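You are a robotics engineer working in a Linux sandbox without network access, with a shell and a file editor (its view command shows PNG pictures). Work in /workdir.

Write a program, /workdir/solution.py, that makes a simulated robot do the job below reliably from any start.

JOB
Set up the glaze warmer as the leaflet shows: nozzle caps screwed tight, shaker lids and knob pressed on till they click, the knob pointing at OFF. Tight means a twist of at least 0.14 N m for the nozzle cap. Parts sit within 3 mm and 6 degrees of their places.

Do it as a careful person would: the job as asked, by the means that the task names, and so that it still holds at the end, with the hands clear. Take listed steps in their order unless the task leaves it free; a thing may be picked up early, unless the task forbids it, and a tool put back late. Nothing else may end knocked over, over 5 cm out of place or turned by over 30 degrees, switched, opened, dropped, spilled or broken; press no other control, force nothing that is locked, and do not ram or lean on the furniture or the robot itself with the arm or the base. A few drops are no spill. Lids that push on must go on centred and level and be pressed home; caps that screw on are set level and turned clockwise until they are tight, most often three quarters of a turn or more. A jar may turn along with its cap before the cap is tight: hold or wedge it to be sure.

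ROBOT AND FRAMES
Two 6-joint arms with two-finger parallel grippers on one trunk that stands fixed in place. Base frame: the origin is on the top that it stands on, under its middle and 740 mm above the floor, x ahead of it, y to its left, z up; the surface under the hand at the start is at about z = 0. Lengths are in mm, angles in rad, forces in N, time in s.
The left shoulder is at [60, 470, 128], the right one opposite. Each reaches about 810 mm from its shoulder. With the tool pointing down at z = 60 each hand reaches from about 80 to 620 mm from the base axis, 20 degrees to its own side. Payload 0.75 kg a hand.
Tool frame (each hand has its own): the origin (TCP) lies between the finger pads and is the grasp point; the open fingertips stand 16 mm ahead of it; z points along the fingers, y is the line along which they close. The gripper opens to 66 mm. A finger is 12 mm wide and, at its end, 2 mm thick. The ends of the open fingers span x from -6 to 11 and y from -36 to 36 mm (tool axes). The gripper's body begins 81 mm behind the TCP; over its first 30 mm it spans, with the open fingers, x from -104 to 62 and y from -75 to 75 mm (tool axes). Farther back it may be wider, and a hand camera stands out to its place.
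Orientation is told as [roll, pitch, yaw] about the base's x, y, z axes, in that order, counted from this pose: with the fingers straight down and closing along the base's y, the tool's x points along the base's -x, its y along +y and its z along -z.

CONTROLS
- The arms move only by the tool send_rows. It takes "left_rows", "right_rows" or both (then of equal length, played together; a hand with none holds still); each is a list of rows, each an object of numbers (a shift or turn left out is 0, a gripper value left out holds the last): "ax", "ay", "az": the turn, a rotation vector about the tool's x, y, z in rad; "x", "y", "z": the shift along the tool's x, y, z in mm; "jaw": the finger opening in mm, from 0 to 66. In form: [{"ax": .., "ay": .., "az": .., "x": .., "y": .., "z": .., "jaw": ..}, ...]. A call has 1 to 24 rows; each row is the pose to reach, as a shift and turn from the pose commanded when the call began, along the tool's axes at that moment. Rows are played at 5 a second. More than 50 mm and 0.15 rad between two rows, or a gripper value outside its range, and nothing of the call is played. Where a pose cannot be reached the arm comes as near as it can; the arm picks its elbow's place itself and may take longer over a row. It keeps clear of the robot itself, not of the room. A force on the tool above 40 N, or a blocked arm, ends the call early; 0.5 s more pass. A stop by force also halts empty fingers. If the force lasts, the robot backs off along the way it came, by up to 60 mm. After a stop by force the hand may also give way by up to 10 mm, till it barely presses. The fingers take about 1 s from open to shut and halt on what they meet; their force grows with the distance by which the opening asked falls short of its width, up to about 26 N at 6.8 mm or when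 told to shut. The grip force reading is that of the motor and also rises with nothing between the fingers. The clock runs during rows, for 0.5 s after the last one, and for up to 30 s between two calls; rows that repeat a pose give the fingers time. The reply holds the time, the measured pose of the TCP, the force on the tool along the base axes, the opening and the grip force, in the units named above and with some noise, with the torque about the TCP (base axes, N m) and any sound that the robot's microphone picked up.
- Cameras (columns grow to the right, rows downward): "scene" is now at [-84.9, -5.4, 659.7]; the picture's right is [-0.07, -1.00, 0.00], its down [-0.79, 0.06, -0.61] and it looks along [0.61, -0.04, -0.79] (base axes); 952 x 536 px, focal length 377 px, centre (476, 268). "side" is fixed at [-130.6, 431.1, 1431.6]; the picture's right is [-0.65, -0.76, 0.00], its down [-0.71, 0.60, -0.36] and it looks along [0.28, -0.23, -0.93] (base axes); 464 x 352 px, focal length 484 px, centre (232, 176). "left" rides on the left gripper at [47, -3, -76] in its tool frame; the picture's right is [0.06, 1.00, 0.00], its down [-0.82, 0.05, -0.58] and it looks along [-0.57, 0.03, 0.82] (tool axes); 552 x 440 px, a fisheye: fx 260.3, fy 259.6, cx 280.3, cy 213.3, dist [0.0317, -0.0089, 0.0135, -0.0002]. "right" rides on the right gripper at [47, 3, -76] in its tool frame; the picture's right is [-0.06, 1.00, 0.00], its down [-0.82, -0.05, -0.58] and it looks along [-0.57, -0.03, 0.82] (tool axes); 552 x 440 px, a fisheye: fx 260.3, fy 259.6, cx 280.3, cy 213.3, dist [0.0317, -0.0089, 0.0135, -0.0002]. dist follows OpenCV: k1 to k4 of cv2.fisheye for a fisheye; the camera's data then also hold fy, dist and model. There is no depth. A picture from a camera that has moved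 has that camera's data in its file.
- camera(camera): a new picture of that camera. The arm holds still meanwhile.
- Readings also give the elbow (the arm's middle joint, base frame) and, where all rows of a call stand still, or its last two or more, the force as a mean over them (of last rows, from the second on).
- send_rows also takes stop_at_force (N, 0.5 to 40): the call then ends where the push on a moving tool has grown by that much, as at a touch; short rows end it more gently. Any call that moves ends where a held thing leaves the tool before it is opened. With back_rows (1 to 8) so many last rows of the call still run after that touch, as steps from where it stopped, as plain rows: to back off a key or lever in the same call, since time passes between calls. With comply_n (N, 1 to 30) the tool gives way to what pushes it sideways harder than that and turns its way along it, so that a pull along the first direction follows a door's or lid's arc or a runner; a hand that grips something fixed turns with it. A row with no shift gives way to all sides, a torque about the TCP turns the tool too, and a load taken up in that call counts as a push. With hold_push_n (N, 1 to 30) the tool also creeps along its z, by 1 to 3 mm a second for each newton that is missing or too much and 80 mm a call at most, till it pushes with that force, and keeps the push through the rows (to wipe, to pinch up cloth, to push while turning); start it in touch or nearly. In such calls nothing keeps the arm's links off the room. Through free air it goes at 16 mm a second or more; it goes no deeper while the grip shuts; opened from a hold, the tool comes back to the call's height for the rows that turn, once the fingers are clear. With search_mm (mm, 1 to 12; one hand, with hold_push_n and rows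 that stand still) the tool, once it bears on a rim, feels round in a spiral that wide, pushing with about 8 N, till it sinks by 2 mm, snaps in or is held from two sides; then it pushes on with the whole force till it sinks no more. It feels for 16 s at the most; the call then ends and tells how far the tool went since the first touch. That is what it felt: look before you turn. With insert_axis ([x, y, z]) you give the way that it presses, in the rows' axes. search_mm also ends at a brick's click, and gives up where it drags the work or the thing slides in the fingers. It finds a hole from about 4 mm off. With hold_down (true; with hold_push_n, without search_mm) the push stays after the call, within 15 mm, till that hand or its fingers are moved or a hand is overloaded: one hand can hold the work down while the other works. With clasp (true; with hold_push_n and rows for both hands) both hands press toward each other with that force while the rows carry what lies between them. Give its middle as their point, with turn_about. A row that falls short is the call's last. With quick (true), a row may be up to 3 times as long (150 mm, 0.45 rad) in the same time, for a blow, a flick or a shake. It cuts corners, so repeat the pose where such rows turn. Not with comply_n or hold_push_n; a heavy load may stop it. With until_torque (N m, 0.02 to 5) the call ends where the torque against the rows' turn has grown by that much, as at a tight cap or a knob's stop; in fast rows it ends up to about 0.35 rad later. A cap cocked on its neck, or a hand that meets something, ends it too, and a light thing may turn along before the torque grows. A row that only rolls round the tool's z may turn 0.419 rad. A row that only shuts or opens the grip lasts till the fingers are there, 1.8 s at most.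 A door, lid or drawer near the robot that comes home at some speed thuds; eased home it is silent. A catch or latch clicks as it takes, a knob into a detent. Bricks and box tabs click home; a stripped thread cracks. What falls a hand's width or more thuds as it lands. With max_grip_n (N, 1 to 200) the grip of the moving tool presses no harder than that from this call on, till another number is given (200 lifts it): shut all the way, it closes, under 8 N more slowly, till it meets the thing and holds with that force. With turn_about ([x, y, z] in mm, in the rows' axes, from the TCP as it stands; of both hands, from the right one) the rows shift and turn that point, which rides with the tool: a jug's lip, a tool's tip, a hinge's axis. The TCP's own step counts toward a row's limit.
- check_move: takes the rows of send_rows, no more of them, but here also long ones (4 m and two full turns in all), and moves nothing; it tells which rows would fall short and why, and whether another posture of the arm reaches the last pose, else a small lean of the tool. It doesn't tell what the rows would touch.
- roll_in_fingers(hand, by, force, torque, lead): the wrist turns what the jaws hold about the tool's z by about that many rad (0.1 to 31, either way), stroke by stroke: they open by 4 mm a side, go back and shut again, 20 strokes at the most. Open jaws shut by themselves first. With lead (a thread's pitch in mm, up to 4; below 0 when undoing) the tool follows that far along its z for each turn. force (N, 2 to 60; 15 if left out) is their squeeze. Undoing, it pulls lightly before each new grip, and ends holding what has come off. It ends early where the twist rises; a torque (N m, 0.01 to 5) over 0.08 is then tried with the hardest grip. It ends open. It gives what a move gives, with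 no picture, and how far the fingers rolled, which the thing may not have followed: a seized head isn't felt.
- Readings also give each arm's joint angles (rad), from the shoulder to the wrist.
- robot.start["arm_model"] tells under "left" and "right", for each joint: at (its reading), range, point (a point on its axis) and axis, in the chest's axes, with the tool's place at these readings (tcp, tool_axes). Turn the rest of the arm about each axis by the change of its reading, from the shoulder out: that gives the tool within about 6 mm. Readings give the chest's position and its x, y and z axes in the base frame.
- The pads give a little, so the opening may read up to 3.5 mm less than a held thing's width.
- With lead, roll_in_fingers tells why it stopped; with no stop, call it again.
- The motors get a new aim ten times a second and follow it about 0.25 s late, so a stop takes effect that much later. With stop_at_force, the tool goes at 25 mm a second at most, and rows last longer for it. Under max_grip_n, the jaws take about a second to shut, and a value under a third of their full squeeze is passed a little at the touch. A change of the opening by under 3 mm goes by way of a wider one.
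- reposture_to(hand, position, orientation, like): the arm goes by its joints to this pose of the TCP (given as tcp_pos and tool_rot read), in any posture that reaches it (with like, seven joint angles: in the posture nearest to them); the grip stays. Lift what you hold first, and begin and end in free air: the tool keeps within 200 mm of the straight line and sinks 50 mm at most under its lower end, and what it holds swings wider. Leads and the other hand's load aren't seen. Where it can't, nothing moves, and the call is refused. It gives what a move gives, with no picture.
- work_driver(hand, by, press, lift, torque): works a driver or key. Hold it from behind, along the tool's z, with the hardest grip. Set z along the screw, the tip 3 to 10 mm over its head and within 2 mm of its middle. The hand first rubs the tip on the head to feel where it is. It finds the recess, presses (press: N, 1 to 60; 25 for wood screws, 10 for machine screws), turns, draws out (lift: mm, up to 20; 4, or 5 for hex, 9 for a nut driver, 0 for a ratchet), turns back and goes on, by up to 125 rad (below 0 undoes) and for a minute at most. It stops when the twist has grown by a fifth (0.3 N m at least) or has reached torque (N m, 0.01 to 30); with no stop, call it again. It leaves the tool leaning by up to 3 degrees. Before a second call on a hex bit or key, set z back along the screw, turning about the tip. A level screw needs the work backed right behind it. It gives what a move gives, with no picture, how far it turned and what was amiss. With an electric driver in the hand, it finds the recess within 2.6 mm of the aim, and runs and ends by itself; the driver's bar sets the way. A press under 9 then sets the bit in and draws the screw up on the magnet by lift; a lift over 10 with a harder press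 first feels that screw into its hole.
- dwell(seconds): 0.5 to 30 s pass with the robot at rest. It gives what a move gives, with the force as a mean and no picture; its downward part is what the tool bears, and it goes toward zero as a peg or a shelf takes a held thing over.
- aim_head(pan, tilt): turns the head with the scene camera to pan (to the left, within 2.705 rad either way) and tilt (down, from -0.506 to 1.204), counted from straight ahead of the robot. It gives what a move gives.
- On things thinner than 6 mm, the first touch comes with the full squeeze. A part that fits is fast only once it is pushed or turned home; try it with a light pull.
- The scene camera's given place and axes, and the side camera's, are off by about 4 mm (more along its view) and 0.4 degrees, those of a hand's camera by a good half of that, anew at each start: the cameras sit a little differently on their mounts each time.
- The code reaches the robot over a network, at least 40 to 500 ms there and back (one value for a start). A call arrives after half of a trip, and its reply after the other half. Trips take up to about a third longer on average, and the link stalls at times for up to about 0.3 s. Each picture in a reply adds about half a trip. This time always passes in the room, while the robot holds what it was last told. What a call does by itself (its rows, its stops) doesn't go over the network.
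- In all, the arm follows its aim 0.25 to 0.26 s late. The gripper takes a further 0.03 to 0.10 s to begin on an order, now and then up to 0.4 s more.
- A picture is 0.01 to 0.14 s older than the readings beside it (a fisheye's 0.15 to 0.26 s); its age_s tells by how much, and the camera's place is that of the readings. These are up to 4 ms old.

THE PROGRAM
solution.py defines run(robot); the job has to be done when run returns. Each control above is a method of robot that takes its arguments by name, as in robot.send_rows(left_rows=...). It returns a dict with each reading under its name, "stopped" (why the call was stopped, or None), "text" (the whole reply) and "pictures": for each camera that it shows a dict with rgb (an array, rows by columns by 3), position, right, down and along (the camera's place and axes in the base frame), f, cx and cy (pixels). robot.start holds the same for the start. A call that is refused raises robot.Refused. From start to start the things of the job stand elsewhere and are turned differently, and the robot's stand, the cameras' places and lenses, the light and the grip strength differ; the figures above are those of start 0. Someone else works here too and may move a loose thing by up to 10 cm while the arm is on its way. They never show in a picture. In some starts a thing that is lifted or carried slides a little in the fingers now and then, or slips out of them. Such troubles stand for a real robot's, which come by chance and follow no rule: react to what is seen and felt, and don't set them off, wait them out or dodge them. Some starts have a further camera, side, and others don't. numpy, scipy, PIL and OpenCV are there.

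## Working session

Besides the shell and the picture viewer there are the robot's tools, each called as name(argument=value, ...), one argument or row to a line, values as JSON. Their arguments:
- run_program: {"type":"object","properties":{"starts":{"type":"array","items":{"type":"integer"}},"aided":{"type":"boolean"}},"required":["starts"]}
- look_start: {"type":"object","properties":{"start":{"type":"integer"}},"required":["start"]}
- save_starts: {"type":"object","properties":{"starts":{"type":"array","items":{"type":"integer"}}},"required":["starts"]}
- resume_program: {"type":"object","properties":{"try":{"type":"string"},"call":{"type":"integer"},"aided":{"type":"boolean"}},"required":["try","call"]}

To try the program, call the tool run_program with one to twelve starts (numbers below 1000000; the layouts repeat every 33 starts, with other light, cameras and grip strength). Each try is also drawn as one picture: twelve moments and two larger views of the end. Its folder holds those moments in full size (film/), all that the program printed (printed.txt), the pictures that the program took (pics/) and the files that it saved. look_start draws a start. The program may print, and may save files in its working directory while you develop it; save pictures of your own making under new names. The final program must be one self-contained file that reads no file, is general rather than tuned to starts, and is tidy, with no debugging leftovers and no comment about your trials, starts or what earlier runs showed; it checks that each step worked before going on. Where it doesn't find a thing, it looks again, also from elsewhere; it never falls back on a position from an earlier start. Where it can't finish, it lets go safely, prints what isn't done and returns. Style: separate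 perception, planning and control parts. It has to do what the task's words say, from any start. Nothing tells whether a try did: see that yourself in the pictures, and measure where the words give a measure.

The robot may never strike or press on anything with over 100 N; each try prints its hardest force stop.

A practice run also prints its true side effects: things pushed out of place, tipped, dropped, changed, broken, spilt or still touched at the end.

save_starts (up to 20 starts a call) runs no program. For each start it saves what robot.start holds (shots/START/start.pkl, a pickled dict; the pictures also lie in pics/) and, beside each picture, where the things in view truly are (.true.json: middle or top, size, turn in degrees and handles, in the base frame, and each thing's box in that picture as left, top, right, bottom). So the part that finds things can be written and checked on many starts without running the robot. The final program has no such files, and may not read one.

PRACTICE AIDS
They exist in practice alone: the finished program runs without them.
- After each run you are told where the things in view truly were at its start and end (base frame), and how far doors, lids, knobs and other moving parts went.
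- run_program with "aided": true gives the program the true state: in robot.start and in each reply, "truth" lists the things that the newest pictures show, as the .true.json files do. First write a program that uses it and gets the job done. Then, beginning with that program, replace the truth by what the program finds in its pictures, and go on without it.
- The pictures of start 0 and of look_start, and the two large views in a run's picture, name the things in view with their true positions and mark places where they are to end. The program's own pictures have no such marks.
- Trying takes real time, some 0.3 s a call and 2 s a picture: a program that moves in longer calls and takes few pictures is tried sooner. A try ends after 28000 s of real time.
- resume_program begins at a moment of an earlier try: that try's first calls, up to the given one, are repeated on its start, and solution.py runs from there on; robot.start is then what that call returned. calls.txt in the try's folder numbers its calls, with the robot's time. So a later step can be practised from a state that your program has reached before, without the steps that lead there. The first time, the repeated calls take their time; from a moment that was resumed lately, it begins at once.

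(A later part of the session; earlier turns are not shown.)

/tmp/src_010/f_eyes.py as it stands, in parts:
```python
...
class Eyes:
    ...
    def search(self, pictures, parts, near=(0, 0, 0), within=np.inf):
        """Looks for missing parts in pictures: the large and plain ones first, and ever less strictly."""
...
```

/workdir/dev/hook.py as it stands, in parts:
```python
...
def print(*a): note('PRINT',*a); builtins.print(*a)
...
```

```bash
cd /workdir; awk '$1>=50 && $1<=72' runs/010_start2/notes.txt | cut -c1-260; echo ....; awk '$1>=210 && $1<=226' runs/010_start2/notes.txt | cut -c1-260
```

```text
50 115    look l [ 0.0 -0.2  0.3 -0.1 -0.2 -0.5] sd [0.1 0.1 0.2 0.8 0.5 0.1] warmnan well0.88 
50 115    reversed well plate 0.88 0.64
50 115    pic 19 well plate true [ 45.0 285.0  31.0] tilt 0 yaw -90.0 est-true [ 0.6 -1.9  0.9] tilt 0.3
50 115   steer [ 0.1  0.5  0.2 -0.5 -0.6 -0.0]
51 117  gap 5.1 5.0
51 117  route left gap 25.0 top 203
52 121   mv l 15 dq [  551.8   453.3 -1147.1   -12.2   688.6   553.6] miss [ -0.8 -19.5  -2.8   6.6   4.4  -5.4] lead [  3.4 -26.4   5.1  -1.9  -6.5   3.1] +-+0-+ free F16
53 121    load 0.82 [-0.1 -0.5 -0.1 -0.4 -0.1 -0.5] 0.83 [-0.1 -0.5 -0.1 -0.4 -0.1 -0.5]
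53 121    look l [-0.1 -0.9 -0.1  1.0 -0.8  0.2] sd [0.0 0.1 0.0 0.2 0.2 0.1] warm0.75 shak0.95 shak0.88 nozz0.80 shaknan nozz0.74 
53 121    pic 20 well plate true [ 43.0   1.0 168.0] tilt 2 yaw -90.0 est-true [-0.0 -0.7  0.4] tilt 2.0
53 121   steer [  1.1 -10.9   0.4   1.3   0.9 -23.5]
54 124   mv l 8 dq [  67.7  -94.3  249.9 -170.6 -241.0   94.6] miss [ 0.2 13.0  4.5  2.8 -5.7 -3.1] lead [ -2.9 -12.1  -1.6  -2.3   0.6   4.4] -++--+ free F10
55 124    load 0.80 [-0.0 -0.1 -0.1 -0.5  0.1 -0.6] 0.81 [-0.0 -0.3 -0.1 -0.5  0.0 -0.6]
55 124    look l [ 0.1  0.3 -0.0  0.8  1.1  0.1] sd [0.0 0.0 0.0 0.1 0.2 0.1] warm0.77 shak0.94 nozz0.95 shaknan nozz0.74 
55 124    pic 21 well plate true [ 42.0   2.0 136.0] tilt 11 yaw -90.0 est-true [ 0.4 -0.5  0.7] tilt 11.4
55 124   steer [-0.5 -1.2  0.3 -0.0 -0.6  8.0]
56 126   mv l 5 dq [  6.2 -14.5  -0.7 -13.8  -0.7  12.5] miss [-1.3 10.1 -1.4  4.6  1.7 -4.0] lead [  4.6 -19.9   2.3  -6.8  -4.0   7.8] +++--+ free F14
56 126   steer [-0.4 -0.6  0.1  0.2  0.1  4.8]
57 128   mv l 5 dq [  1.3 -10.1   1.4  -4.6  -1.7   4.0] miss [ 4.1  4.8 -3.3 -3.0  3.3  1.6] lead [  0.3 -19.9   4.6  -1.3  -6.3   4.3] +++--+ free F9
57 128   steer [-0.3 -0.0  0.1  1.0  1.0  1.2]
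58 130   mv l 5 dq [-4.1 -4.8  3.3  3.0 -3.3 -1.6] miss [-0.5  2.6  0.4  3.2  0.9 -0.1] lead [  3.8 -19.6   1.7  -6.2  -5.1   5.3] +++--+ free F11
58 130   aimed [-0.1 -0.3 -0.0  0.5 -0.0  1.5]
59 133   mv l 14 dq [ -72.7  106.6 -113.1  187.1  122.7  -96.4] miss [ -1.3 -11.6  -3.1  -2.4   1.9   1.0] lead [ -1.7  -7.5 -13.0   4.2   2.8  -2.4] -+-++- touch F23
60 133    load 0.84 [-0.1 -0.2  0.0 -0.4 -0.1 -0.5] 0.84 [-0.1 -0.2  0.0 -0.4 -0.0 -0.5]
60 133    look l [-0.1 -0.0 -0.0 -0.6  0.0 -0.2] sd [0.0 0.0 0.0 0.1 0.2 0.1] warm0.84 shak0.98 nozz0.94 shak0.77 nozz0.84 
60 133    pic 22 well plate true [ 40.0   2.0 126.0] tilt 1 yaw -90.0 est-true [ 0.5 -0.8  0.1] tilt 0.6
60 133  PECK well plate 0 -6.5 -4.4
61 135   mv l 3 dq [ -0.2  -0.7 -46.8   0.5  47.9  -0.3] miss [-0.9  1.0  1.5  2.5  0.2 -0.2] lead [ -0.5 -44.6 -17.6  -0.7   4.5  -1.9] 00-0+0 touch F9
61 135   steer [  0.6 -12.4   0.9   3.9  -0.6   5.4]
62 138   mv l 9 dq [  76.0  -95.5  157.1 -191.2 -169.2  114.0] miss [-0.8  1.3  0.4  2.2 -1.3  3.9] lead [  4.2 -19.4   1.6  -6.5  -3.3   1.3] +++--+ free F12
63 138    load 0.80 [-0.0 -0.2 -0.0 -0.5  0.1 -0.5] 0.80 [-0.0 -0.2 -0.0 -0.5  0.1 -0.5]
63 138    look l [ 0.0  0.0 -0.0  0.1  0.2 -0.3] sd [0.0 0.0 0.0 0.1 0.2 0.1] warm0.79 shak0.92 nozz0.78 
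63 138    pic 23 well plate true [ 42.0   1.0 143.0] tilt 12 yaw -89.0 est-true [-0.1 -0.1  0.6] tilt 12.4
63 138   steer [ 0.2 -0.2 -0.3 -0.1 -0.2  1.1]
63 138   aimed [ 0.2 -0.2 -0.3 -0.1 -0.2  1.1]
64 142   mv l 14 dq [ -74.3  106.8 -111.9  188.5  120.3  -97.5] miss [ -0.2 -14.0   0.3  -2.3  -0.6  -1.5] lead [ -2.3  -6.3 -16.6   2.5   6.1  -2.6] -+-++- touch F24
65 142    load 0.84 [-0.1 -0.2  0.0 -0.4 -0.1 -0.5] 0.85 [-0.1 -0.4  0.0 -0.5 -0.1 -0.5]
65 142    look l [-0.1 -0.1  0.0 -0.1  0.0  0.3] sd [0.0 0.0 0.0 0.1 0.1 0.1] warm0.83 shak0.97 nozz0.93 shak0.76 nozz0.75 
65 142    pic 24 well plate true [ 41.0   2.0 126.0] tilt 1 yaw -89.0 est-true [-0.2 -1.0  0.6] tilt 0.9
65 142  PECK well plate 1 -6.4 -3.3
66 144   mv l 3 dq [ -0.2  -0.8 -46.4   0.5  47.5  -0.2] miss [-1.3  1.5  0.1  1.3 -0.2 -1.6] lead [ -0.7 -45.9 -16.4   0.8   5.7  -0.8] 00-0+0 touch F11
66 144   steer [  0.8 -12.1  -1.7   3.4   0.7   4.8]
67 147   mv l 9 dq [  74.0 -101.6  168.1 -185.6 -174.6   67.7] miss [ 1.0 -1.3 -1.9 -3.0 -0.6  1.9] lead [  3.1 -17.9   3.7  -3.2  -3.0  -0.1] +++--+ free F10
68 147    load 0.83 [-0.0 -0.1 -0.0 -0.5  0.1 -0.5] 0.83 [-0.0 -0.1 -0.0 -0.5  0.1 -0.5]
68 147    look l [-0.0  0.0 -0.0 -0.1 -0.1  0.1] sd [0.0 0.0 0.0 0.1 0.2 0.1] warm0.79 shak0.96 shak0.73 nozz0.83 
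68 147    pic 25 well plate true [ 42.0   2.0 146.0] tilt 13 yaw -90.0 est-true [ 0.6 -0.6  0.2] tilt 12.7
68 147   steer [ 0.2  0.1 -0.0 -0.4  0.5 -1.5]
68 147   aimed [ 0.2  0.1 -0.0 -0.4  0.5 -1.5]
69 151   mv l 14 dq [ -72.8  111.4 -111.2  186.1  120.1  -97.0] miss [ -1.6 -15.3   3.9   1.2  -1.6  -4.4] lead [ -1.6  -3.5 -19.4   1.1   7.8  -1.1] -+-++- touch F24
70 151    load 0.82 [-0.1 -0.1  0.0 -0.4 -0.0 -0.5] 0.83 [-0.1 -0.1  0.0 -0.4 -0.0 -0.5]
70 151    look l [ 0.0 -0.0 -0.0  0.0 -0.2 -0.2] sd [0.0 0.0 0.0 0.1 0.2 0.1] warm0.85 shak0.98 nozz0.95 shak0.84 nozz0.83 
70 151    pic 26 well plate true [ 41.0   3.0 125.0] tilt 1 yaw -90.0 est-true [ 0.2 -1.1  0.7] tilt 0.9
70 151  PECK well plate 2 -7.5 -4.1
71 153   mv l 4 dq [ -0.2  -0.9 -50.0   0.4  51.2  -0.3] miss [ 0.2  1.6  5.3 -1.2 -3.7 -0.8] lead [ -1.5 -44.7 -20.9   2.0   9.9  -0.1] 00-0+0 touch F10
71 153   steer [  0.5 -12.1   0.3   4.0  -1.9   6.1]
72 156   mv l 9 dq [  74.9  -90.5  146.1 -186.1 -163.4  103.8] miss [0.8 2.9 3.8 1.0 0.3 0.1] lead [  2.5 -20.7  -1.1  -4.6  -3.0   0.1] +++--+ free F13
....
210 393   mv l 13 dq [ -505.4   410.1 -1172.5     7.5   762.0    44.5] miss [-0.8 -3.5  3.8  1.6 -2.0  2.8] lead [ -0.3  -3.1 -20.3  -0.6   6.6   4.4] -+-+++ free F26
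211 393    load 0.86 [ 0.1 -0.1 -0.2 -0.4 -0.1 -0.6] 0.86 [ 0.1 -0.2 -0.2 -0.4 -0.1 -0.6]
211 393    look l [-0.0 -0.1 -0.1  0.1 -0.1  0.1] sd [0.0 0.0 0.0 0.1 0.2 0.1] warm0.75 shak0.95 shak0.87 nozz0.79 nozznan 
211 393    pic 75 well plate true [ 42.0   2.0 157.0] tilt 0 yaw -89.0 est-true [-0.1 -0.8  0.9] tilt 0.3
211 393   steer [  0.4 -12.4  -0.3   2.7  -0.1 -12.9]
212 396   mv l 9 dq [  76.7 -111.9  244.9 -189.3 -247.3   94.0] miss [-0.4  6.9 -3.9 -0.8  4.5  1.0] lead [  3.3 -10.6   6.0  -5.1  -5.5   3.7] +++--+ free F8
213 396    load 0.82 [ 0.1 -0.0 -0.2 -0.4 -0.0 -0.6] 0.82 [ 0.1 -0.0 -0.2 -0.4 -0.0 -0.6]
213 396    look l [ 0.1 -0.0 -0.0 -0.1 -0.1  0.2] sd [0.0 0.0 0.0 0.1 0.2 0.1] warm0.77 shak0.95 nozz0.76 
213 396    pic 76 well plate true [ 42.0   2.0 142.0] tilt 12 yaw -90.0 est-true [ 0.5 -0.8  0.7] tilt 12.3
213 396   steer [-0.4 -0.3 -0.1 -0.3 -0.3  2.0]
214 399   mv l 5 dq [ 0.8 -8.1  6.7 -0.1 -7.9  0.9] miss [ 0.6  3.1 -0.2 -0.4 -2.0  0.9] lead [  2.7 -11.6   4.2  -4.8  -2.1   3.0] +++--+ free F4
214 399   steer [-0.0 -0.0  0.0 -0.1  0.6  1.4]
214 399   aimed [-0.0 -0.0  0.0 -0.1  0.6  1.4]
215 402   mv l 14 dq [ -73.4  109.4 -117.6  187.4  125.9  -98.1] miss [ 0.0 -3.8 -3.9 -0.4 -1.0 -7.7] lead [ -0.4  -7.4 -12.6   0.4   5.4   3.3] -+-++- touch F25
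216 402    load 0.83 [-0.1 -0.0 -0.0 -0.4 -0.1 -0.6] 0.83 [-0.1 -0.0 -0.0 -0.4 -0.1 -0.6]
216 402    look l [ 0.1 -0.1 -0.0 -0.3  0.2 -0.0] sd [0.0 0.0 0.0 0.1 0.1 0.1] warm0.80 shak0.98 nozz0.91 shak0.77 nozz0.74 
216 402    pic 77 well plate true [ 41.0   1.0 122.0] tilt 0 yaw -90.0 est-true [ 0.2 -1.2  0.4] tilt 0.4
216 402  PECK well plate 0 -9.5 -8.6
216 402   steer [-3.1 -6.5 -1.0  0.3 -1.8 -0.3]
217 405   mv l 7 dq [  29.1  -96.1  163.7  -62.2 -179.2   23.1] miss [ 0.8  1.1  3.5 -5.6 -1.3  3.0] lead [ -1.2 -11.4   0.5   0.5  -1.8   0.4] -++--+ free F3
218 405    load 0.83 [-0.0 -0.0 -0.1 -0.4  0.0 -0.6] 0.83 [ 0.0 -0.0 -0.1 -0.4  0.0 -0.6]
218 405    look l [-0.0 -0.1 -0.0 -0.5 -0.1  0.1] sd [0.0 0.0 0.0 0.1 0.2 0.1] warm0.76 shak0.97 nozznan shak0.74 nozz0.79 nozznan 
218 405    pic 78 well plate true [ 40.0   0.0 120.0] tilt 7 yaw -91.0 est-true [ 0.2 -0.6  0.6] tilt 7.7
218 405   steer [-0.2  0.2 -0.1  0.1 -0.8  1.4]
219 408   mv l 5 dq [-1.4  1.1 -6.7  5.6  4.3 -4.2] miss [ 0.3 -1.0  4.0  1.7 -3.7 -4.9] lead [ -1.4 -10.8  -1.8  -3.5   1.2   5.7] -++--+ free F8
219 408   steer [ 0.1 -0.0  0.3  0.5  0.1  0.7]
219 408   aimed [ 0.1 -0.0  0.3  0.5  0.1  0.7]
220 411   mv l 14 dq [-32.9  98.5 -85.6  63.6 102.5 -16.9] miss [-0.6 -3.0 -8.4  1.1  3.5 -1.1] lead [  3.1  -9.6 -10.5  -3.8   2.5   4.0] ++--++ touch F15
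221 411    load 0.86 [-0.1 -0.0 -0.1 -0.3 -0.1 -0.8] 0.86 [-0.0 -0.0 -0.1 -0.3 -0.1 -0.8]
221 411    look l [ 0.1 -0.2 -0.0 -0.5  0.1 -0.3] sd [0.0 0.0 0.0 0.1 0.1 0.1] warm0.79 shaknan nozz0.95 nozz0.71 
221 411    pic 79 well plate true [ 42.0   2.0 101.0] tilt 1 yaw -90.0 est-true [-0.3 -0.6  0.1] tilt 0.5
221 411  PECK well plate 0 -5.8 -4.1
222 413   mv l 2 dq [-0.1 11.2 -1.6  1.3 -1.0  5.7] miss [ 1.8 -4.0 -9.7  1.1  4.8 -3.4] lead [ 1.5 -8.7 -9.2  0.7 -5.9  6.2] 0+000+ touch F14
223 413    load 0.82 [-0.1 -0.1 -0.2 -0.3 -0.1 -0.7] 0.82 [-0.1 -0.1 -0.2 -0.3 -0.1 -0.7]
223 413    look l [-0.1 -0.1  0.1  0.1 -0.2 -0.1] sd [0.0 0.0 0.0 0.1 0.1 0.1] warm0.81 shaknan nozz0.95 nozz0.68 
223 413    pic 80 well plate true [ 42.0   0.0 100.0] tilt 1 yaw -90.0 est-true [-0.2 -1.1  0.6] tilt 0.6
225 417   mv l 5 dq [   1.5   -9.2 -167.5   -0.8  177.4    2.4] miss [-0.8  3.2 -2.3 -2.3  2.5 -2.9] lead [  2.8 -15.7 -16.6  -0.7   3.5   5.6] 00-0+0 free F20
226 417    look l [-0.1 -0.0  0.1  0.2  0.2 -0.1] sd [0.0 0.0 0.0 0.1 0.2 0.1] warm0.76 well0.76 shak0.92 nozz0.89 shak0.87 nozz0.81 nozznan 
226 417    pic 81 well plate true [42.0  0.0 97.0] tilt 0 yaw -90.0 est-true [-0.1 -0.8  0.4] tilt 0.3
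226 417  confirm 0.76 0.77 [ 0.2 -0.1  0.1  0.4 -1.8 -0.0] [ 0.4 -0.5  0.1  0.4 -1.9  0.0]
226 417 SEATED well plate
226 417  route left gap 25.0 top 369
```

```bash
cd /workdir; grep "TURN\|TIGHT" runs/010_start15/notes.txt | awk '$1>200 && $1<=261' | awk '{printf "%s:%s(%s) ", $4,$5,$9}'; echo; awk '$1>=255 && $1<=266' runs/010_start15/notes.txt | cut -c1-220; for s in 2 3 5 9 15 16 23 27; do grep -h "PECK well" runs/010_start$s/notes.txt | awk '{printf "%s:%s,%s ", $6,$7,$8}'; echo; done
```

```text
3.47:0.06(-0.4) 3.70:0.04(-0.7) 3.94:0.01(-0.4) 4.18:0.02(-0.7) 4.33:0.03(-0.7) 4.49:0.08(-0.8) 4.72:0.02(-1.5) 4.96:0.08(-1.9) 5.20:0.01(-1.9) 5.44:0.05(-1.9) 5.59:0.06(-2.1) 5.83:0.04(-1.8) 6.06:0.04(-2.0) 6.30:0.05(-2.0) 6.54:0.10(-1.9) 6.78:0.07(-2.1) 6.93:0.05(-2.4) 7.09:0.07(-2.4) 7.33:0.08(-2.5) 7.56:0.05(-2.7) 7.80:0.07(-2.8) 8.04:0.04(-3.0) 8.27:0.05(-3.1) 8.43:0.06(-3.0) 8.59:0.04(-3.2) 8.83:0.04(-3.2) 9.06:0.04(-3.2) 9.30:0.08(-3.3) 9.54:0.07(-3.6) 9.77:0.06(-4.0) 9.94:0.08(-4.0) 10.09:0.05(-4.2) 10.32:0.07(-4.6) 10.56:0.06(-4.5) 10.80:0.09(-4.5) 11.04:0.06(-4.3) 11.19:0.07(-4.5) 11.43:0.08(-4.3) 11.65:0.28(-3.5) 11.65:0.27() 
255 472   mv l 4 dq [ 5.0  2.1  2.1 -3.4 -5.6  5.4] miss [ 0.1 -2.7  2.3 -2.4 -2.1  2.6] lead [ 2.2 -3.4  0.7 -0.5 -2.0 -3.7] +++--- free F8
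255 472   steer [ 0.1  0.2 -0.1 -0.4 -0.3 -0.6]
256 474  gap 31.3 33.3
257 474    load 0.75 [ 0.9  0.3 -0.0 -0.2 -0.1 -2.8] 0.75 [ 0.9  0.2 -0.0 -0.1 -0.1 -3.0]
257 474    look l [-0.0 -0.1 -0.1 -0.2 -0.0 -0.1] sd [0.0 0.0 0.0 0.1 0.1 0.1] warm0.88 choc0.91 stra0.81 well0.79 
257 474    pic 76 nozzle cap true [ 42.0  76.0 166.0] tilt 0 yaw -101.0 est-true [-0.0  0.0  0.5] tilt 0.5
258 477   mv l 6 dq [   0.0    8.2  -11.8   -3.8   13.1 -236.6] miss [ 1.1  1.2 -2.6 -2.5  1.3  7.3] lead [  1.1  -5.7  -9.7   0.8  -0.3 -10.9] 0+--+- touch F15
258 477  TURN 11.43 0.08 gap 31.2 h -4.3
259 478   mv l 6 dq [   1.0    1.2   -0.0   -5.4   -0.9 -241.5] miss [-1.2 -0.0 -4.3 -3.5 -0.8 20.4] lead [  3.2  -4.4  -8.3   1.8  -2.3 -23.9] 000-0- touch F21
259 478  TURN 11.65 0.28 gap 31.7 h -3.5
260 480   mv l 4 dq [  2.0   0.2   0.2   0.9   4.4 -98.1] miss [-1.9  0.5 -2.6 -3.0 -1.5 12.2] lead [  4.0  -5.1 -10.1   1.3   2.8 -15.7] 0000+- touch F19
260 480  TIGHT 11.65 0.27
262 483   mv l 5 dq [   1.7    9.1 -197.8    0.2  188.1   -1.0] miss [-0.5  7.2 -8.6  1.6  6.5 -6.4] lead [  2.3 -11.4  -4.1  -0.1  -5.6   3.2] 0+-0+0 free F9
263 483    look l [-0.0  0.0  0.1 -0.2  0.2  0.4] sd [0.0 0.0 0.0 0.2 0.2 0.1] warm0.92 nozz0.68 stra0.81 well0.79 choc0.92 
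263 483    pic 77 nozzle cap true [ 43.0  76.0 166.0] tilt 0 yaw -129.0 est-true [-1.0 -0.3  0.5] tilt 0.2
263 483  confirm 0.68 0.69 [-0.2 -0.1 -1.5  0.1 -0.6 -1.1] [-0.4 -0.1  0.0  0.1 -0.4 -1.7]
263 483 SEATED cap of the chocolate bottle
263 483 PLAN nozzle cap right final cost 1.5 lean 0 0 [ 324.2 -284.3   33.2]
263 483  route left gap 25.0 top 369
264 488   mv l 16 dq [-1134.4  -871.2   503.2    64.4    53.2 -2170.3] miss [ 8.4 -7.1  1.6 -4.7  0.2  7.2] lead [-11.2 -15.2   1.7   7.4  -1.6 -10.7] --+++- free F15
264 488  route right gap 25.0 top 370
265 491   mv r 12 dq [ 634.6  437.3  504.3  -12.2 -685.8   82.1] miss [-0.9  3.5 -2.8 -2.4 -2.8  3.8] lead [ 3.4 -0.9  0.5 -0.9 -3.0 -1.3] +++--+ free F7
266 491    look r [ 0.5 -0.3  0.6  1.0 -4.3 -2.0] sd [0.1 0.1 0.1 0.5 0.5 0.1] warm0.91 nozz0.78 shak0.83 nozz0.86 shak0.78 heat0.87 
266 491    pic 78 nozzle cap true [  97.0 -263.0   33.0] tilt 0 yaw 176.0 est-true [ 0.7 -2.1  0.1] tilt 0.1
0:-6.5,-4.4 1:-6.4,-3.3 2:-7.5,-4.1 3:-5.2,-2.1 4:-4.7,-1.1 5:-2.3,1.6 6:-6.9,-3.1 7:-4.9,-2.0 0:-7.2,-4.1 1:-7.3,-3.3 2:-5.7,-2.4 3:-2.4,2.0 4:-5.2,-1.6 5:-2.7,2.5 6:-6.1,-1.9 7:-9.6,-4.6 0:-5.7,-1.4 1:-5.2,-1.4 2:-4.7,-2.0 3:-2.2,2.4 4:-5.7,-2.2 5:-1.6,1.7 6:-5.2,-0.8 7:-5.7,-2.2 0:-9.5,-8.6 0:-5.8,-4.1 
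0:-12.8,-10.9 0:-7.3,-7.2 
0:-11.6,-10.7 0:-8.0,-7.1 
0:-11.8,-9.8 0:-10.6,-8.6 0:-6.8,1.2 1:-5.9,2.1 2:-7.3,-0.1 3:-4.8,1.8 4:-5.8,3.2 5:-7.4,8.1 0:-11.8,-10.4 0:-11.1,-9.8 0:-8.4,-7.0 
0:-13.2,-12.0 0:-9.2,-7.6 
0:-9.8,-9.0 0:-6.5,-4.1 
0:-11.8,-10.8 0:-7.6,-6.7 
0:-13.9,-13.5 0:-7.8,-5.8 
```

```bash
cd /workdir; cat > dev/turns.py <<'E'
import sys,re,glob,numpy as np
for d in sorted(glob.glob(f'/workdir/runs/{sys.argv[1]}_start*')):
    on=False
    for l in open(d+'/notes.txt'):
        if 'PLAN cap of' in l:
            if not on: ys=[]; T=[]
            on=True
        if not on: continue
        m=re.search(r'nozzle cap true \[(.*?)\] tilt (\S+) yaw (\S+)',l)
        if m: ys.append(float(m[3])); z=m[1].split()[-1]
        if ' TURN ' in l or 'TIGHT' in l: w=l.split(); T.append((w[3],w[4]))
        if 'SEATED' in l:
            on=False; tot=-np.sum((np.diff(ys)+200)%360-200)*np.pi/180 if len(ys)>1 else np.nan
            print(d[14:],l.split()[-2],'true turn %.2f'%tot,'z',z if ys else '',' '.join(a+':'+b for a,b in T[-5:]))
E
python3 dev/turns.py 010
```

```text
010_start15 chocolate true turn 11.68 z 166.0 11.04:0.06 11.19:0.07 11.43:0.08 11.65:0.28 11.65:0.27
010_start15 strawberry true turn 12.58 z 165.0 12.45:0.09 12.60:0.23 12.75:0.26 12.96:0.40 12.96:0.36
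010_start15 pandan true turn 12.60 z 165.0 11.99:0.06 12.22:0.09 12.45:0.17 12.60:0.32 12.60:0.27
010_start16 chocolate true turn 12.55 z 165.0 11.91:0.06 12.14:0.03 12.37:0.15 12.52:0.30 12.52:0.29
010_start16 pandan true turn 12.44 z 165.0 11.73:0.05 11.98:0.05 12.21:0.03 12.44:0.26 12.44:0.27
010_start2 chocolate true turn 12.62 z 165.0 12.17:0.10 12.39:0.21 12.54:0.26 12.70:0.45 12.70:0.43
010_start2 strawberry true turn 12.62 z 165.0 12.20:0.14 12.43:0.24 12.58:0.27 12.73:0.46 12.73:0.41
010_start2 pandan true turn 12.62 z 165.0 12.03:0.03 12.26:0.11 12.49:0.23 12.65:0.27 12.65:0.41
010_start23 chocolate true turn 12.55 z 165.0 11.79:0.05 12.02:0.10 12.26:0.14 12.48:0.27 12.48:0.31
010_start23 strawberry true turn 12.62 z 165.0 12.45:0.26 12.61:0.26 12.76:0.25 12.97:0.52 12.97:0.41
010_start23 pandan true turn 12.62 z 165.0 12.44:0.21 12.60:0.19 12.76:0.25 12.97:0.42 12.97:0.32
010_start27 chocolate true turn 12.62 z 165.0 12.36:0.24 12.52:0.15 12.66:0.24 12.87:0.41 12.87:0.45
010_start27 pandan true turn 12.57 z 165.0 11.95:0.04 12.19:0.15 12.41:0.18 12.57:0.30 12.57:0.33
010_start3 strawberry true turn 12.50 z 165.0 11.97:0.09 12.21:0.13 12.44:0.19 12.59:0.26 12.59:0.29
010_start3 pandan true turn 12.57 z 165.0 11.97:0.07 12.21:0.13 12.43:0.19 12.59:0.32 12.59:0.30
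010_start5 chocolate true turn 12.60 z 165.0 11.97:0.11 12.21:0.08 12.43:0.20 12.59:0.31 12.59:0.30
010_start5 strawberry true turn 12.50 z 165.0 11.94:0.06 12.19:0.05 12.41:0.21 12.57:0.31 12.57:0.22
010_start5 pandan true turn 12.62 z 165.0 12.58:0.24 12.74:0.25 12.98:0.05 13.20:0.34 13.20:0.26
010_start9 chocolate true turn 12.64 z 165.0 12.20:0.06 12.43:0.18 12.58:0.26 12.74:0.29 12.74:0.25
010_start9 strawberry true turn 12.62 z 165.0 12.21:0.08 12.43:0.19 12.67:0.17 12.90:0.30 12.90:0.30
010_start9 pandan true turn 12.53 z 165.0 11.98:0.06 12.21:0.10 12.44:0.23 12.59:0.32 12.59:0.27
```

```bash
cd /workdir; awk '$1>=58 && $1<=200' runs/010_start9/notes.txt | grep "PLAN\|PECK\|PRINT\|TEXT\| pic \|gap [0-9.]* [0-9]" | cut -c1-150 | sed 's/well plate/wp/'
```

```text
59 123    pic 20 wp true [ 45.0 285.0  31.0] tilt 0 yaw -90.0 est-true [0.5 0.4 0.5] tilt 0.1
61 126    pic 21 wp true [ 45.0 285.0  31.0] tilt 0 yaw -90.0 est-true [-0.2  0.7  0.6] tilt 0.2
63 129  gap 5.0 5.0
65 132    pic 22 wp true [ 42.0  -2.0 159.0] tilt 1 yaw -90.0 est-true [0.1 0.1 0.7] tilt 0.2
67 135    pic 23 wp true [ 42.0   0.0 139.0] tilt 11 yaw -90.0 est-true [-0.3 -1.0  2.3] tilt 12.1
72 144    pic 24 wp true [ 43.0   0.0 120.0] tilt 1 yaw -90.0 est-true [-0.5 -0.1  0.8] tilt 0.5
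72 144  PECK wp 0 -11.8 -9.8
74 146    pic 25 wp true [ 40.0  -2.0 121.0] tilt 7 yaw -92.0 est-true [0.3 0.2 0.4] tilt 7.4
79 155    pic 26 wp true [ 41.0  -2.0 108.0] tilt 21 yaw -90.0 est-true [-0.3 -1.0  0.5] tilt 21.0
79 155 PRINT in mount <run_path>.Setback: the wp has slid in the fingers
79 155 PRINT the wp has slid in the fingers
79 155 PLAN wp left [110.0 240.0   0.0] cost 1.7 lean 1 21 [366.5 -22.0 108.5]
80 158 PRINT stopped in row 9 (left hand): the held thing left the tool; the commanded pose is now the measured one
91 181 PLAN wp left final cost 5.2 lean 10 0 [343.2  93.8 105.9]
93 188    pic 30 wp true [ 17.0 113.0 106.0] tilt 10 yaw -66.0 est-true [ 0.1 -0.7  0.2] tilt 9.6
95 190    pic 31 wp true [ 17.0 113.0 106.0] tilt 10 yaw -66.0 est-true [-0.2 -0.7  0.5] tilt 9.5
97 194  gap 4.9 5.0
99 196    pic 32 wp true [ 42.0  -1.0 159.0] tilt 1 yaw -90.0 est-true [0.9 0.0 0.5] tilt 0.6
101 199    pic 33 wp true [ 43.0   1.0 137.0] tilt 13 yaw -90.0 est-true [ 1.0 -0.2  0.5] tilt 12.7
104 205    pic 34 wp true [ 40.0  -1.0 122.0] tilt 1 yaw -90.0 est-true [ 1.0  0.1 -0.1] tilt 0.6
104 205  PECK wp 0 -10.6 -8.6
106 207    pic 35 wp true [ 40.0  -4.0 122.0] tilt 9 yaw -92.0 est-true [ 0.5 -0.1  1.4] tilt 8.2
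110 214    pic 36 wp true [ 42.0   0.0 103.0] tilt 2 yaw -90.0 est-true [0.6 0.4 0.4] tilt 2.1
110 214  PECK wp 0 -6.8 1.2
113 218    pic 37 wp true [ 40.0  -4.0 121.0] tilt 9 yaw -91.0 est-true [ 0.2 -0.4  1.8] tilt 7.8
118 226    pic 38 wp true [ 41.0  -2.0 104.0] tilt 2 yaw -90.0 est-true [ 0.8 -0.1  0.2] tilt 2.0
118 226  PECK wp 1 -5.9 2.1
121 230    pic 39 wp true [ 40.0  -2.0 121.0] tilt 8 yaw -92.0 est-true [ 0.1 -0.5  1.0] tilt 7.9
126 239    pic 40 wp true [ 42.0   1.0 102.0] tilt 8 yaw -91.0 est-true [0.5 0.1 0.4] tilt 5.6
126 239  PECK wp 2 -7.3 -0.1
129 242    pic 41 wp true [ 41.0  -2.0 120.0] tilt 10 yaw -92.0 est-true [ 0.2  0.1 -0.3] tilt 7.5
134 251    pic 42 wp true [ 43.0   0.0 104.0] tilt 3 yaw -90.0 est-true [0.2 0.4 0.6] tilt 1.8
134 251  PECK wp 3 -4.8 1.8
137 255    pic 43 wp true [ 39.0  -2.0 119.0] tilt 9 yaw -91.0 est-true [1.4 1.1 0.8] tilt 6.5
141 261    pic 44 wp true [ 41.0  -1.0 104.0] tilt 4 yaw -90.0 est-true [0.8 0.4 0.9] tilt 2.3
141 261  PECK wp 4 -5.8 3.2
144 265    pic 45 wp true [ 40.0  -2.0 116.0] tilt 9 yaw -92.0 est-true [0.9 0.6 0.2] tilt 6.4
149 274    pic 46 wp true [ 42.0  -3.0 108.0] tilt 18 yaw -90.0 est-true [-1.0  0.3 -1.6] tilt 5.8
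149 274  PECK wp 5 -7.4 8.1
152 278    pic 47 wp true [ 40.0  -4.0 121.0] tilt 30 yaw -92.0 est-true [ 0.0 -0.8  1.5] tilt 29.9
152 278 PRINT in mount <run_path>.Setback: the wp has slid in the fingers
152 278 PRINT the wp has slid in the fingers
155 288    pic 48 wp true [-214.0  258.0   30.0] tilt 0 yaw 60.0 est-true [-1.8  3.3  3.8] tilt 0.5
160 295    pic 49 wp true [-208.0  258.0   11.0] tilt 0 yaw 60.0 est-true [-0.9  0.4  0.2] tilt 0.1
160 295 PLAN wp left final cost 5.5 lean 0 0 [116.6 239.2  11.2]
163 302    pic 50 wp true [-208.0  258.0   11.0] tilt 0 yaw 60.0 est-true [0.2 0.3 0.2] tilt 0.1
165 305    pic 51 wp true [-208.0  258.0   11.0] tilt 0 yaw 60.0 est-true [0.3 0.4 0.2] tilt 0.1
168 309  gap 4.8 5.0
171 317    pic 52 wp true [ 46.0   1.0 158.0] tilt 0 yaw -90.0 est-true [-1.1 -0.4  0.2] tilt 0.8
173 320    pic 53 wp true [ 41.0   0.0 139.0] tilt 11 yaw -90.0 est-true [-0.3 -0.0  0.3] tilt 12.0
178 328    pic 54 wp true [ 40.0   1.0 120.0] tilt 1 yaw -90.0 est-true [ 0.4 -0.3  0.5] tilt 0.3
178 328  PECK wp 0 -11.8 -10.4
180 331    pic 55 wp true [ 42.0  -3.0 128.0] tilt 8 yaw -91.0 est-true [-0.1 -0.1  0.5] tilt 8.4
185 340    pic 56 wp true [ 41.0   0.0 107.0] tilt 10 yaw -91.0 est-true [-0.1 -0.6  0.4] tilt 10.6
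185 340 PRINT in mount <run_path>.Setback: the wp has slid in the fingers
185 340 PRINT the wp has slid in the fingers
185 340 PLAN wp left [110.0 240.0   0.0] cost 1.2 lean 1 11 [366.7 -19.6 107.4]
187 346    pic 57 wp true [-218.0  257.0   28.0] tilt 3 yaw -120.0 est-true [-1.5  2.9  3.9] tilt 1.9
192 352    pic 58 wp true [-219.0  248.0   11.0] tilt 0 yaw -121.0 est-true [1.3 2.4 0.1] tilt 0.1
192 352 PLAN wp left final cost 5.9 lean 0 0 [107.8 231.2  11.1]
195 359    pic 59 wp true [-219.0  248.0   11.0] tilt 0 yaw -121.0 est-true [1.3 2.4 0.1] tilt 0.1
197 360    pic 60 wp true [-219.0  248.0   11.0] tilt 0 yaw -121.0 est-true [1.2 2.5 0.1] tilt 0.1
198 362  gap 4.8 5.0
200 369    pic 61 wp true [ 43.0   1.0 154.0] tilt 0 yaw -90.0 est-true [0.4 0.4 0.8] tilt 1.2
```

```bash
cd /workdir; awk '($1>=50 && $1<=57) || ($1>=72 && $1<=80) || ($1>=104 && $1<=110)' runs/010_start9/notes.txt | cut -c1-230 | sed 's/well plate/wp/'; python3 dev/view.py 010_9 74,79,110 - 1 r
```

```text
50 113   mv l 5 dq [ -8.8   7.7  69.8  23.9 -84.8 -26.9] miss [-1.2 -1.0 -9.1 -1.1 10.1  2.5] lead [ -2.3 -11.8   2.3   4.3 -13.8  -8.3] -+++-- touch F4
51 113    load 0.90 [-1.0 -1.7 -0.0 -2.0  2.0 -1.3] 0.91 [-1.0 -1.9 -0.0 -2.2  2.1 -1.5]
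51 113    look l [ 0.1  0.3 -0.0  0.9 -0.1  1.4] sd [0.1 0.0 0.0 0.1 0.2 0.1] warm0.87 
51 113    pic 17 water insert true [42.0 -1.0 80.0] tilt 1 yaw 90.0 est-true [-0.1  1.2  1.3] tilt 0.6
52 114   mv l 2 dq [-0.0 -2.7 -9.1 -0.6 11.6  1.9] miss [  1.3   3.4 -17.1  -4.3  17.7   2.5] lead [ -3.6 -56.3  -4.1   1.3 -11.7  -3.9] 00-0+0 touch F11
53 115   mv l 3 dq [ -5.1  10.1  25.7  14.5 -31.7 -11.8] miss [-0.2 -2.4 -7.5 -1.9  9.4  1.9] lead [ -3.3 -10.4   0.6   5.2 -13.1  -7.6] -+++-- touch F3
54 115    load 0.89 [-1.3 -1.8 -0.2 -2.3  2.4 -1.1] 0.88 [-1.3 -1.9 -0.2 -2.3  2.4 -1.1]
54 115    look l [-0.1 -0.0 -0.0  0.0  0.1  0.5] sd [0.1 0.0 0.0 0.1 0.2 0.1] warm0.87 
54 115    pic 18 water insert true [43.0 -1.0 77.0] tilt 0 yaw 90.0 est-true [-0.5  1.2  2.1] tilt 0.2
56 119   mv l 5 dq [-17.6 -82.3 -41.6  -0.4 125.4   1.8] miss [ -0.1 -12.0   1.5   0.4  -3.6  -2.9] lead [ -3.5 -39.5 -22.6   2.7   9.5   1.1] ---0+0 free F7
57 119    look l [-0.0  0.2 -0.0  0.4  0.6 -0.3] sd [0.1 0.0 0.0 0.1 0.2 0.1] warm0.81 wate0.88 well0.95 
57 119    pic 19 water insert true [43.0 -1.0 77.0] tilt 0 yaw 90.0 est-true [-1.2  0.5  0.6] tilt 0.1
57 119  confirm 0.88 0.88 [ 0.1  0.0  0.0 -0.4 -0.5  0.6] [ 0.3  0.3  0.0 -0.5 -0.3  2.2]
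57 119 SEATED water insert
57 119 PLAN wp left final cost 4.5 lean 0 0 [370.0 264.7  31.4]
57 119  route left gap 25.0 top 171
72 144    load 0.84 [ 0.0 -0.5 -0.1 -0.4  0.1 -1.2] 0.84 [ 0.0 -0.6 -0.1 -0.4  0.1 -1.2]
72 144    look l [ 0.2  0.2  0.0  0.5 -0.2 -0.3] sd [0.1 0.1 0.0 0.1 0.2 0.1] warm0.86 heat0.81 
72 144    pic 24 wp true [ 43.0   0.0 120.0] tilt 1 yaw -90.0 est-true [-0.5 -0.1  0.8] tilt 0.5
72 144  PECK wp 0 -11.8 -9.8
72 144   steer [-2.8 -6.5 -2.0 -0.8 -3.4  1.4]
73 146   mv l 7 dq [  29.2  -97.9  181.9  -67.4 -184.4   -1.0] miss [ 0.6 -5.1  9.2 -1.2 -5.5  1.6] lead [-4.5 -0.9 -9.2 -2.8  0.8  1.8] -++--+ free F6
74 146    load 0.83 [-0.2 -0.6 -0.2 -0.5  0.1 -1.1] 0.83 [-0.2 -0.7 -0.2 -0.5  0.1 -1.1]
74 146    look l [ 0.0  0.3 -0.2  0.9  0.6 -0.3] sd [0.1 0.0 0.0 0.1 0.2 0.2] warm0.93 nozznan 
74 146    pic 25 wp true [ 40.0  -2.0 121.0] tilt 7 yaw -92.0 est-true [0.3 0.2 0.4] tilt 7.4
74 146   steer [-0.2 -0.1  0.0  0.2 -1.2  0.7]
75 148   mv l 5 dq [ 0.7  1.6 -4.3  0.7 -0.6  1.4] miss [-0.5 -1.5 -4.3 -6.9  2.3  7.7] lead [ 3.6 -2.8  1.9  3.9 -5.1 -5.6] +++--+ free F13
75 148   steer [ 0.0  0.4 -0.5 -2.2 -0.5 -2.3]
76 150   mv l 4 dq [ 0.5  1.5  4.3  6.9 -2.3 -7.7] miss [ 2.0  0.7  1.6  4.0 -3.0  1.8] lead [ 1.6 -3.4 -3.4 -5.0 -0.2 -1.7] +++--+ free F6
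76 150   steer [ 0.2 -0.2  0.0  1.5  1.3  0.7]
77 151   mv l 5 dq [-2.0 -0.7 -1.6 -4.0  3.0 -1.8] miss [ 1.1 -0.0 -5.0 -6.1  1.2  3.4] lead [ 1.4 -3.3  3.0  3.4 -3.3 -4.0] +++--+ free F7
77 151   aimed [ 0.0  0.4 -0.1 -1.2  0.4 -1.7]
78 155   mv l 15 dq [ -31.8  102.7 -106.5   70.8  116.1  -11.6] miss [ 3.4 -5.7 -9.8  9.4  3.6 -2.1] lead [ -1.4   2.4 -10.0 -10.5   6.3   0.2] ++--+0 touch F20
79 155    load 0.47 [ 0.6 -0.6  0.6  0.7 -0.7 -1.7] 0.86 [  4.0 -20.5  -1.1  -4.6  -0.5  -6.3]
79 155    look l [ 0.1 -0.2  0.1 -0.4 -0.6  0.2] sd [0.1 0.1 0.0 0.1 0.3 0.1] warm0.88 
79 155    pic 26 wp true [ 41.0  -2.0 108.0] tilt 21 yaw -90.0 est-true [-0.3 -1.0  0.5] tilt 21.0
79 155 PRINT in mount <run_path>.Setback: the wp has slid in the fingers
79 155 PRINT the wp has slid in the fingers
79 155 PLAN wp left [110.0 240.0   0.0] cost 1.7 lean 1 21 [366.5 -22.0 108.5]
79 155  route left gap 24.7 top 172
80 158 PRINT stopped in row 9 (left hand): the held thing left the tool; the commanded pose is now the measured one
80 158  route left gap 25.0 top 369
104 205    load 0.88 [ 0.0 -0.4 -0.1 -0.0 -0.1 -0.5] 0.88 [ 0.1 -0.7 -0.1 -0.0 -0.1 -0.6]
104 205    look l [ 0.0  0.2 -0.0  0.4  0.3 -0.8] sd [0.1 0.1 0.0 0.2 0.3 0.2] warm0.94 shaknan 
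104 205    pic 34 wp true [ 40.0  -1.0 122.0] tilt 1 yaw -90.0 est-true [ 1.0  0.1 -0.1] tilt 0.6
104 205  PECK wp 0 -10.6 -8.6
104 205   steer [-2.8 -7.2 -1.6  0.8 -2.6  0.3]
105 207   mv l 7 dq [  30.5 -101.3  193.8  -78.7 -201.1   13.1] miss [  0.9   5.5 -12.1  -2.3   9.6   5.3] lead [ -2.5 -12.5  10.2  -1.0 -10.7  -1.1] -++--+ free F6
106 207    load 0.85 [ 0.1 -0.0 -0.1  0.0 -0.2 -0.6] 0.85 [ 0.1 -0.2 -0.1  0.0 -0.2 -0.6]
106 207    look l [-0.0 -0.3  0.0 -1.0 -0.6  0.8] sd [0.1 0.1 0.0 0.3 0.3 0.2] warm0.94 nozznan shaknan 
106 207    pic 35 wp true [ 40.0  -4.0 122.0] tilt 9 yaw -92.0 est-true [ 0.5 -0.1  1.4] tilt 8.2
106 207   steer [-0.2  0.7 -0.3 -0.2  1.2 -1.4]
107 209   mv l 4 dq [ -6.9   0.0   3.5  14.2  -0.1 -13.0] miss [-1.1 -2.1 11.3 -1.3 -2.0 -1.4] lead [-1.3 -6.4 -9.3  4.4 -2.0  2.3] -+++-+ free F14
107 209   steer [-0.4 -0.2  0.0  0.5 -2.3  2.8]
108 211   mv l 5 dq [  1.1   2.1 -11.3   1.3   2.0   1.4] miss [ -0.2  -8.9  12.2   1.1 -10.8  -3.9] lead [ -1.5  -0.4 -12.6   3.2   5.9   5.6] -+++-+ free F4
108 211   steer [ 0.4  0.2  0.3  0.6 -0.2 -1.4]
108 211   aimed [ 0.4  0.2  0.3  0.6 -0.2 -1.4]
109 214   mv l 14 dq [ -28.3   98.1 -102.3   66.3  114.2   -8.4] miss [-3.5 -6.8 -3.7  6.5 -3.0 -1.2] lead [  6.7  -0.9 -18.1  -7.8   8.9   4.7] ++--++ touch F24
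110 214    load 0.82 [-0.8 -0.5 -0.0 -0.1  0.0 -1.2] 0.82 [-0.8 -0.7  0.0 -0.1  0.1 -1.2]
110 214    look l [-0.0  0.0 -0.0  0.0  0.3  0.0] sd [0.1 0.1 0.0 0.1 0.2 0.2] warm0.92 shaknan 
110 214    pic 36 wp true [ 42.0   0.0 103.0] tilt 2 yaw -90.0 est-true [0.6 0.4 0.4] tilt 2.1
110 214  PECK wp 0 -6.8 1.2
```

View /workdir/v/a.png

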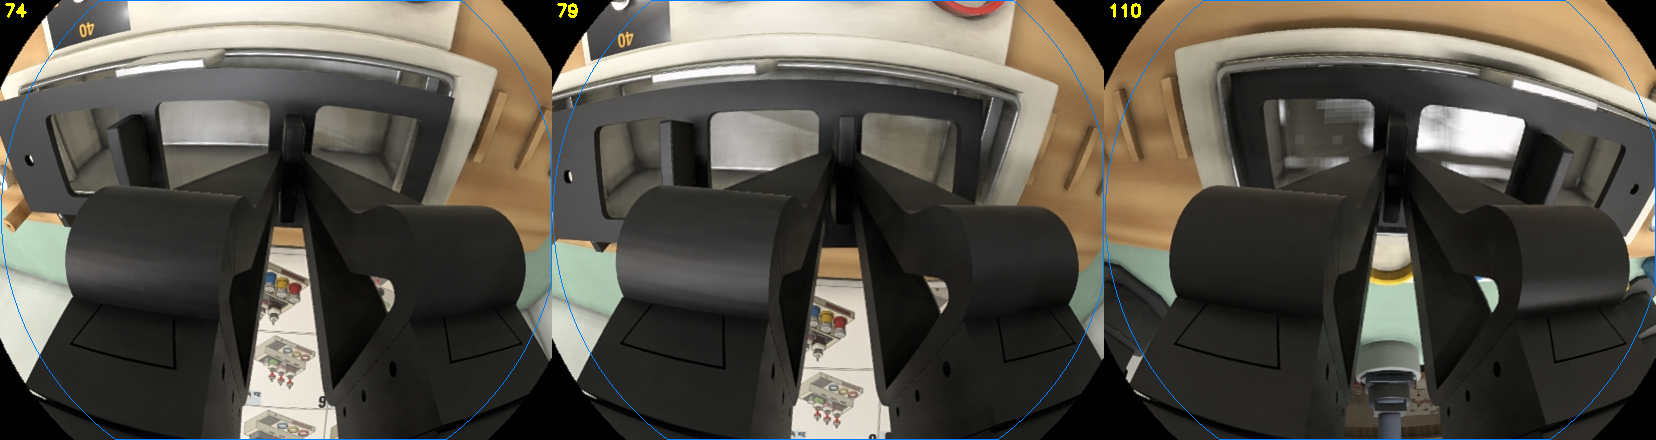

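```bash
cd /workdir; for s in 2 3 5 9 15 16 23 27; do echo "== $s"; grep -h "PECK" runs/010_start$s/notes.txt | grep -v "well plate" | awk '{printf "%s%s:%s,%s ", ($(NF-2)==0? "| " $1 substr($4,1,3) " ":""), $(NF-2),$(NF-1),$NF}'; echo; done
```

```text
== 2
| 40wat 0:-19.6,-13.2 | 300the 0:-8.7,-8.6 | 321cho 0:-9.5,-8.6 | 341str 0:-9.6,-8.8 | 361pan 0:-6.0,-5.3 | 393cap 0:-6.8,-6.6 | 515cap 0:-5.4,-5.3 | 625cap 0:-6.7,-6.5 | 749red 0:-5.8,-5.5 | 770yel 0:-6.2,-6.0 | 822blu 0:-6.7,-6.3 | 856lid 0:-6.8,-6.4 | 874lid 0:-3.6,-1.7 1:-6.3,-6.1 | 898lid 0:-6.0,-5.9 
== 3
| 40wat 0:-17.5,-12.2 | 98the 0:-7.6,-7.6 | 184str 0:-7.3,-7.2 | 217pan 0:-9.2,-8.7 | 239cap 0:-5.6,-5.6 | 349cap 0:-6.2,-5.9 | 463red 0:-5.7,-5.3 | 481yel 0:-6.2,-5.9 | 534blu 0:-1.6,-1.4 1:-1.7,-0.6 2:-5.6,-5.2 | 584lid 0:-6.9,-5.7 | 603lid 0:-5.7,-5.6 | 621lid 0:-6.8,-6.7 | 639hea 0:-1.9,-1.9 1:-5.8,-5.5 
== 5
| 39wat 0:-14.3,-13.2 | 86the 0:-7.8,-7.8 | 107cho 0:-8.4,-8.1 | 128str 0:-8.9,-8.5 | 148pan 0:-7.3,-7.2 | 184cap 0:-6.4,-6.2 | 290cap 0:-4.5,-4.4 | 404cap 0:-5.3,-5.2 | 521red 0:-3.5,-3.3 | 541yel 0:-8.0,-7.4 | 590blu 0:-6.2,-5.7 | 623lid 0:-6.8,-6.1 | 640lid 0:-6.6,-3.9 | 704lid 0:-7.7,-6.0 | 724hea 0:-5.8,-5.5 
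== 9
| 40wat 0:-20.0,-5.9 1:-16.4,-8.0 | 238the 0:-7.7,-7.7 | 259cho 0:-12.1,-11.6 | 279str 0:-8.2,-7.8 | 298pan 0:-7.0,-6.6 | 321cap 0:-5.7,-5.6 | 433cap 0:-6.0,-5.6 | 556cap 0:-6.0,-5.8 | 683red 0:-5.8,-5.4 | 720yel 0:-1.9,-1.7 1:-6.6,-5.8 | 760blu 0:-7.8,-7.3 | 780lid 0:-1.0,-0.9 1:-6.1,-5.8 | 807lid 0:-3.9,-3.6 | 827lid 0:-7.2,-3.3 | 845hea 0:-5.4,-5.0 
== 15
| 38wat 0:-14.8,-13.7 | 84the 0:-9.0,-9.0 | 106cho 0:-8.8,-8.3 | 127str 0:-5.1,-3.8 | 152pan 0:-10.2,-9.5 | 173cap 0:-6.6,-6.4 | 279cap 0:-6.0,-5.8 | 388cap 0:-6.6,-6.5 | 502red 0:-5.8,-5.1 | 522yel 0:-7.0,-6.1 | 560blu 0:-7.6,-7.5 | 580lid 0:-6.5,-6.2 | 599lid 0:-3.8,-1.3 1:-4.2,-3.3 | 626lid 0:-6.5,-5.5 | 645hea 0:-7.1,-7.0 
== 16
| 37wat 0:-18.7,-13.5 | 82the 0:-9.2,-9.2 | 103cho 0:-9.1,-8.6 | 161pan 0:-6.3,-5.9 | 183cap 0:-5.6,-5.2 | 293cap 0:-5.6,-5.4 | 402red 0:-7.5,-7.0 | 422yel 0:-7.5,-7.0 | 442blu 0:-6.7,-6.2 | 461lid 0:-1.0,-0.9 1:-3.6,-3.4 | 488lid 0:-5.4,-5.2 | 508lid 0:-6.5,-6.2 | 526hea 0:-7.3,-7.1 
== 23
| 38wat 0:-16.0,-12.7 | 81the 0:-9.8,-9.8 | 128cho 0:-7.6,-7.4 | 148str 0:-9.1,-8.7 | 184pan 0:-4.3,-3.6 | 208cap 0:-5.8,-5.4 | 317cap 0:-6.3,-6.0 | 430cap 0:-5.6,-5.4 | 556red 0:-6.7,-6.3 | 576yel 0:-3.5,-3.3 | 593blu 0:-6.9,-6.3 | 613lid 0:-5.0,-0.3 1:-1.1,-0.6 2:-2.0,-0.7 3:-2.7,-1.4 4:-0.8,-0.6 5:-2.0,-1.1 6:-2.0,-1.5 7:-1.6,-1.0 | 672lid 0:-1.9,-1.7 1:-6.5,-6.3 | 695lid 0:-2.2,-1.7 1:-1.4,-1.0 2:-2.7,-2.1 3:-1.7,-1.5 4:-2.5,-2.0 5:-6.4,-6.1 | 756lid 0:-5.2,-4.7 | 775hea 0:-6.2,-6.1 
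== 27
| 38wat 0:-13.1,-11.5 | 97the 0:-1.1,-1.1 1:-8.8,-8.8 | 125cho 0:-8.6,-8.3 | 178pan 0:-8.1,-7.9 | 201cap 0:-5.6,-5.5 | 312cap 0:-6.3,-6.2 | 419red 0:-4.8,-4.6 | 442yel 0:-5.5,-5.0 | 459blu 0:-7.4,-6.8 | 480lid 0:-5.7,-5.3 | 499lid 0:-4.2,-1.1 1:-2.2,-1.9 2:-1.7,-1.3 3:-2.0,-1.7 4:-1.6,-1.3 5:-2.4,-2.0 6:-2.2,-1.7 7:-1.6,-1.3 | 561lid 0:-5.3,-5.0 | 580lid 0:-6.5,-5.8 | 599hea 0:-7.4,-7.3 
```

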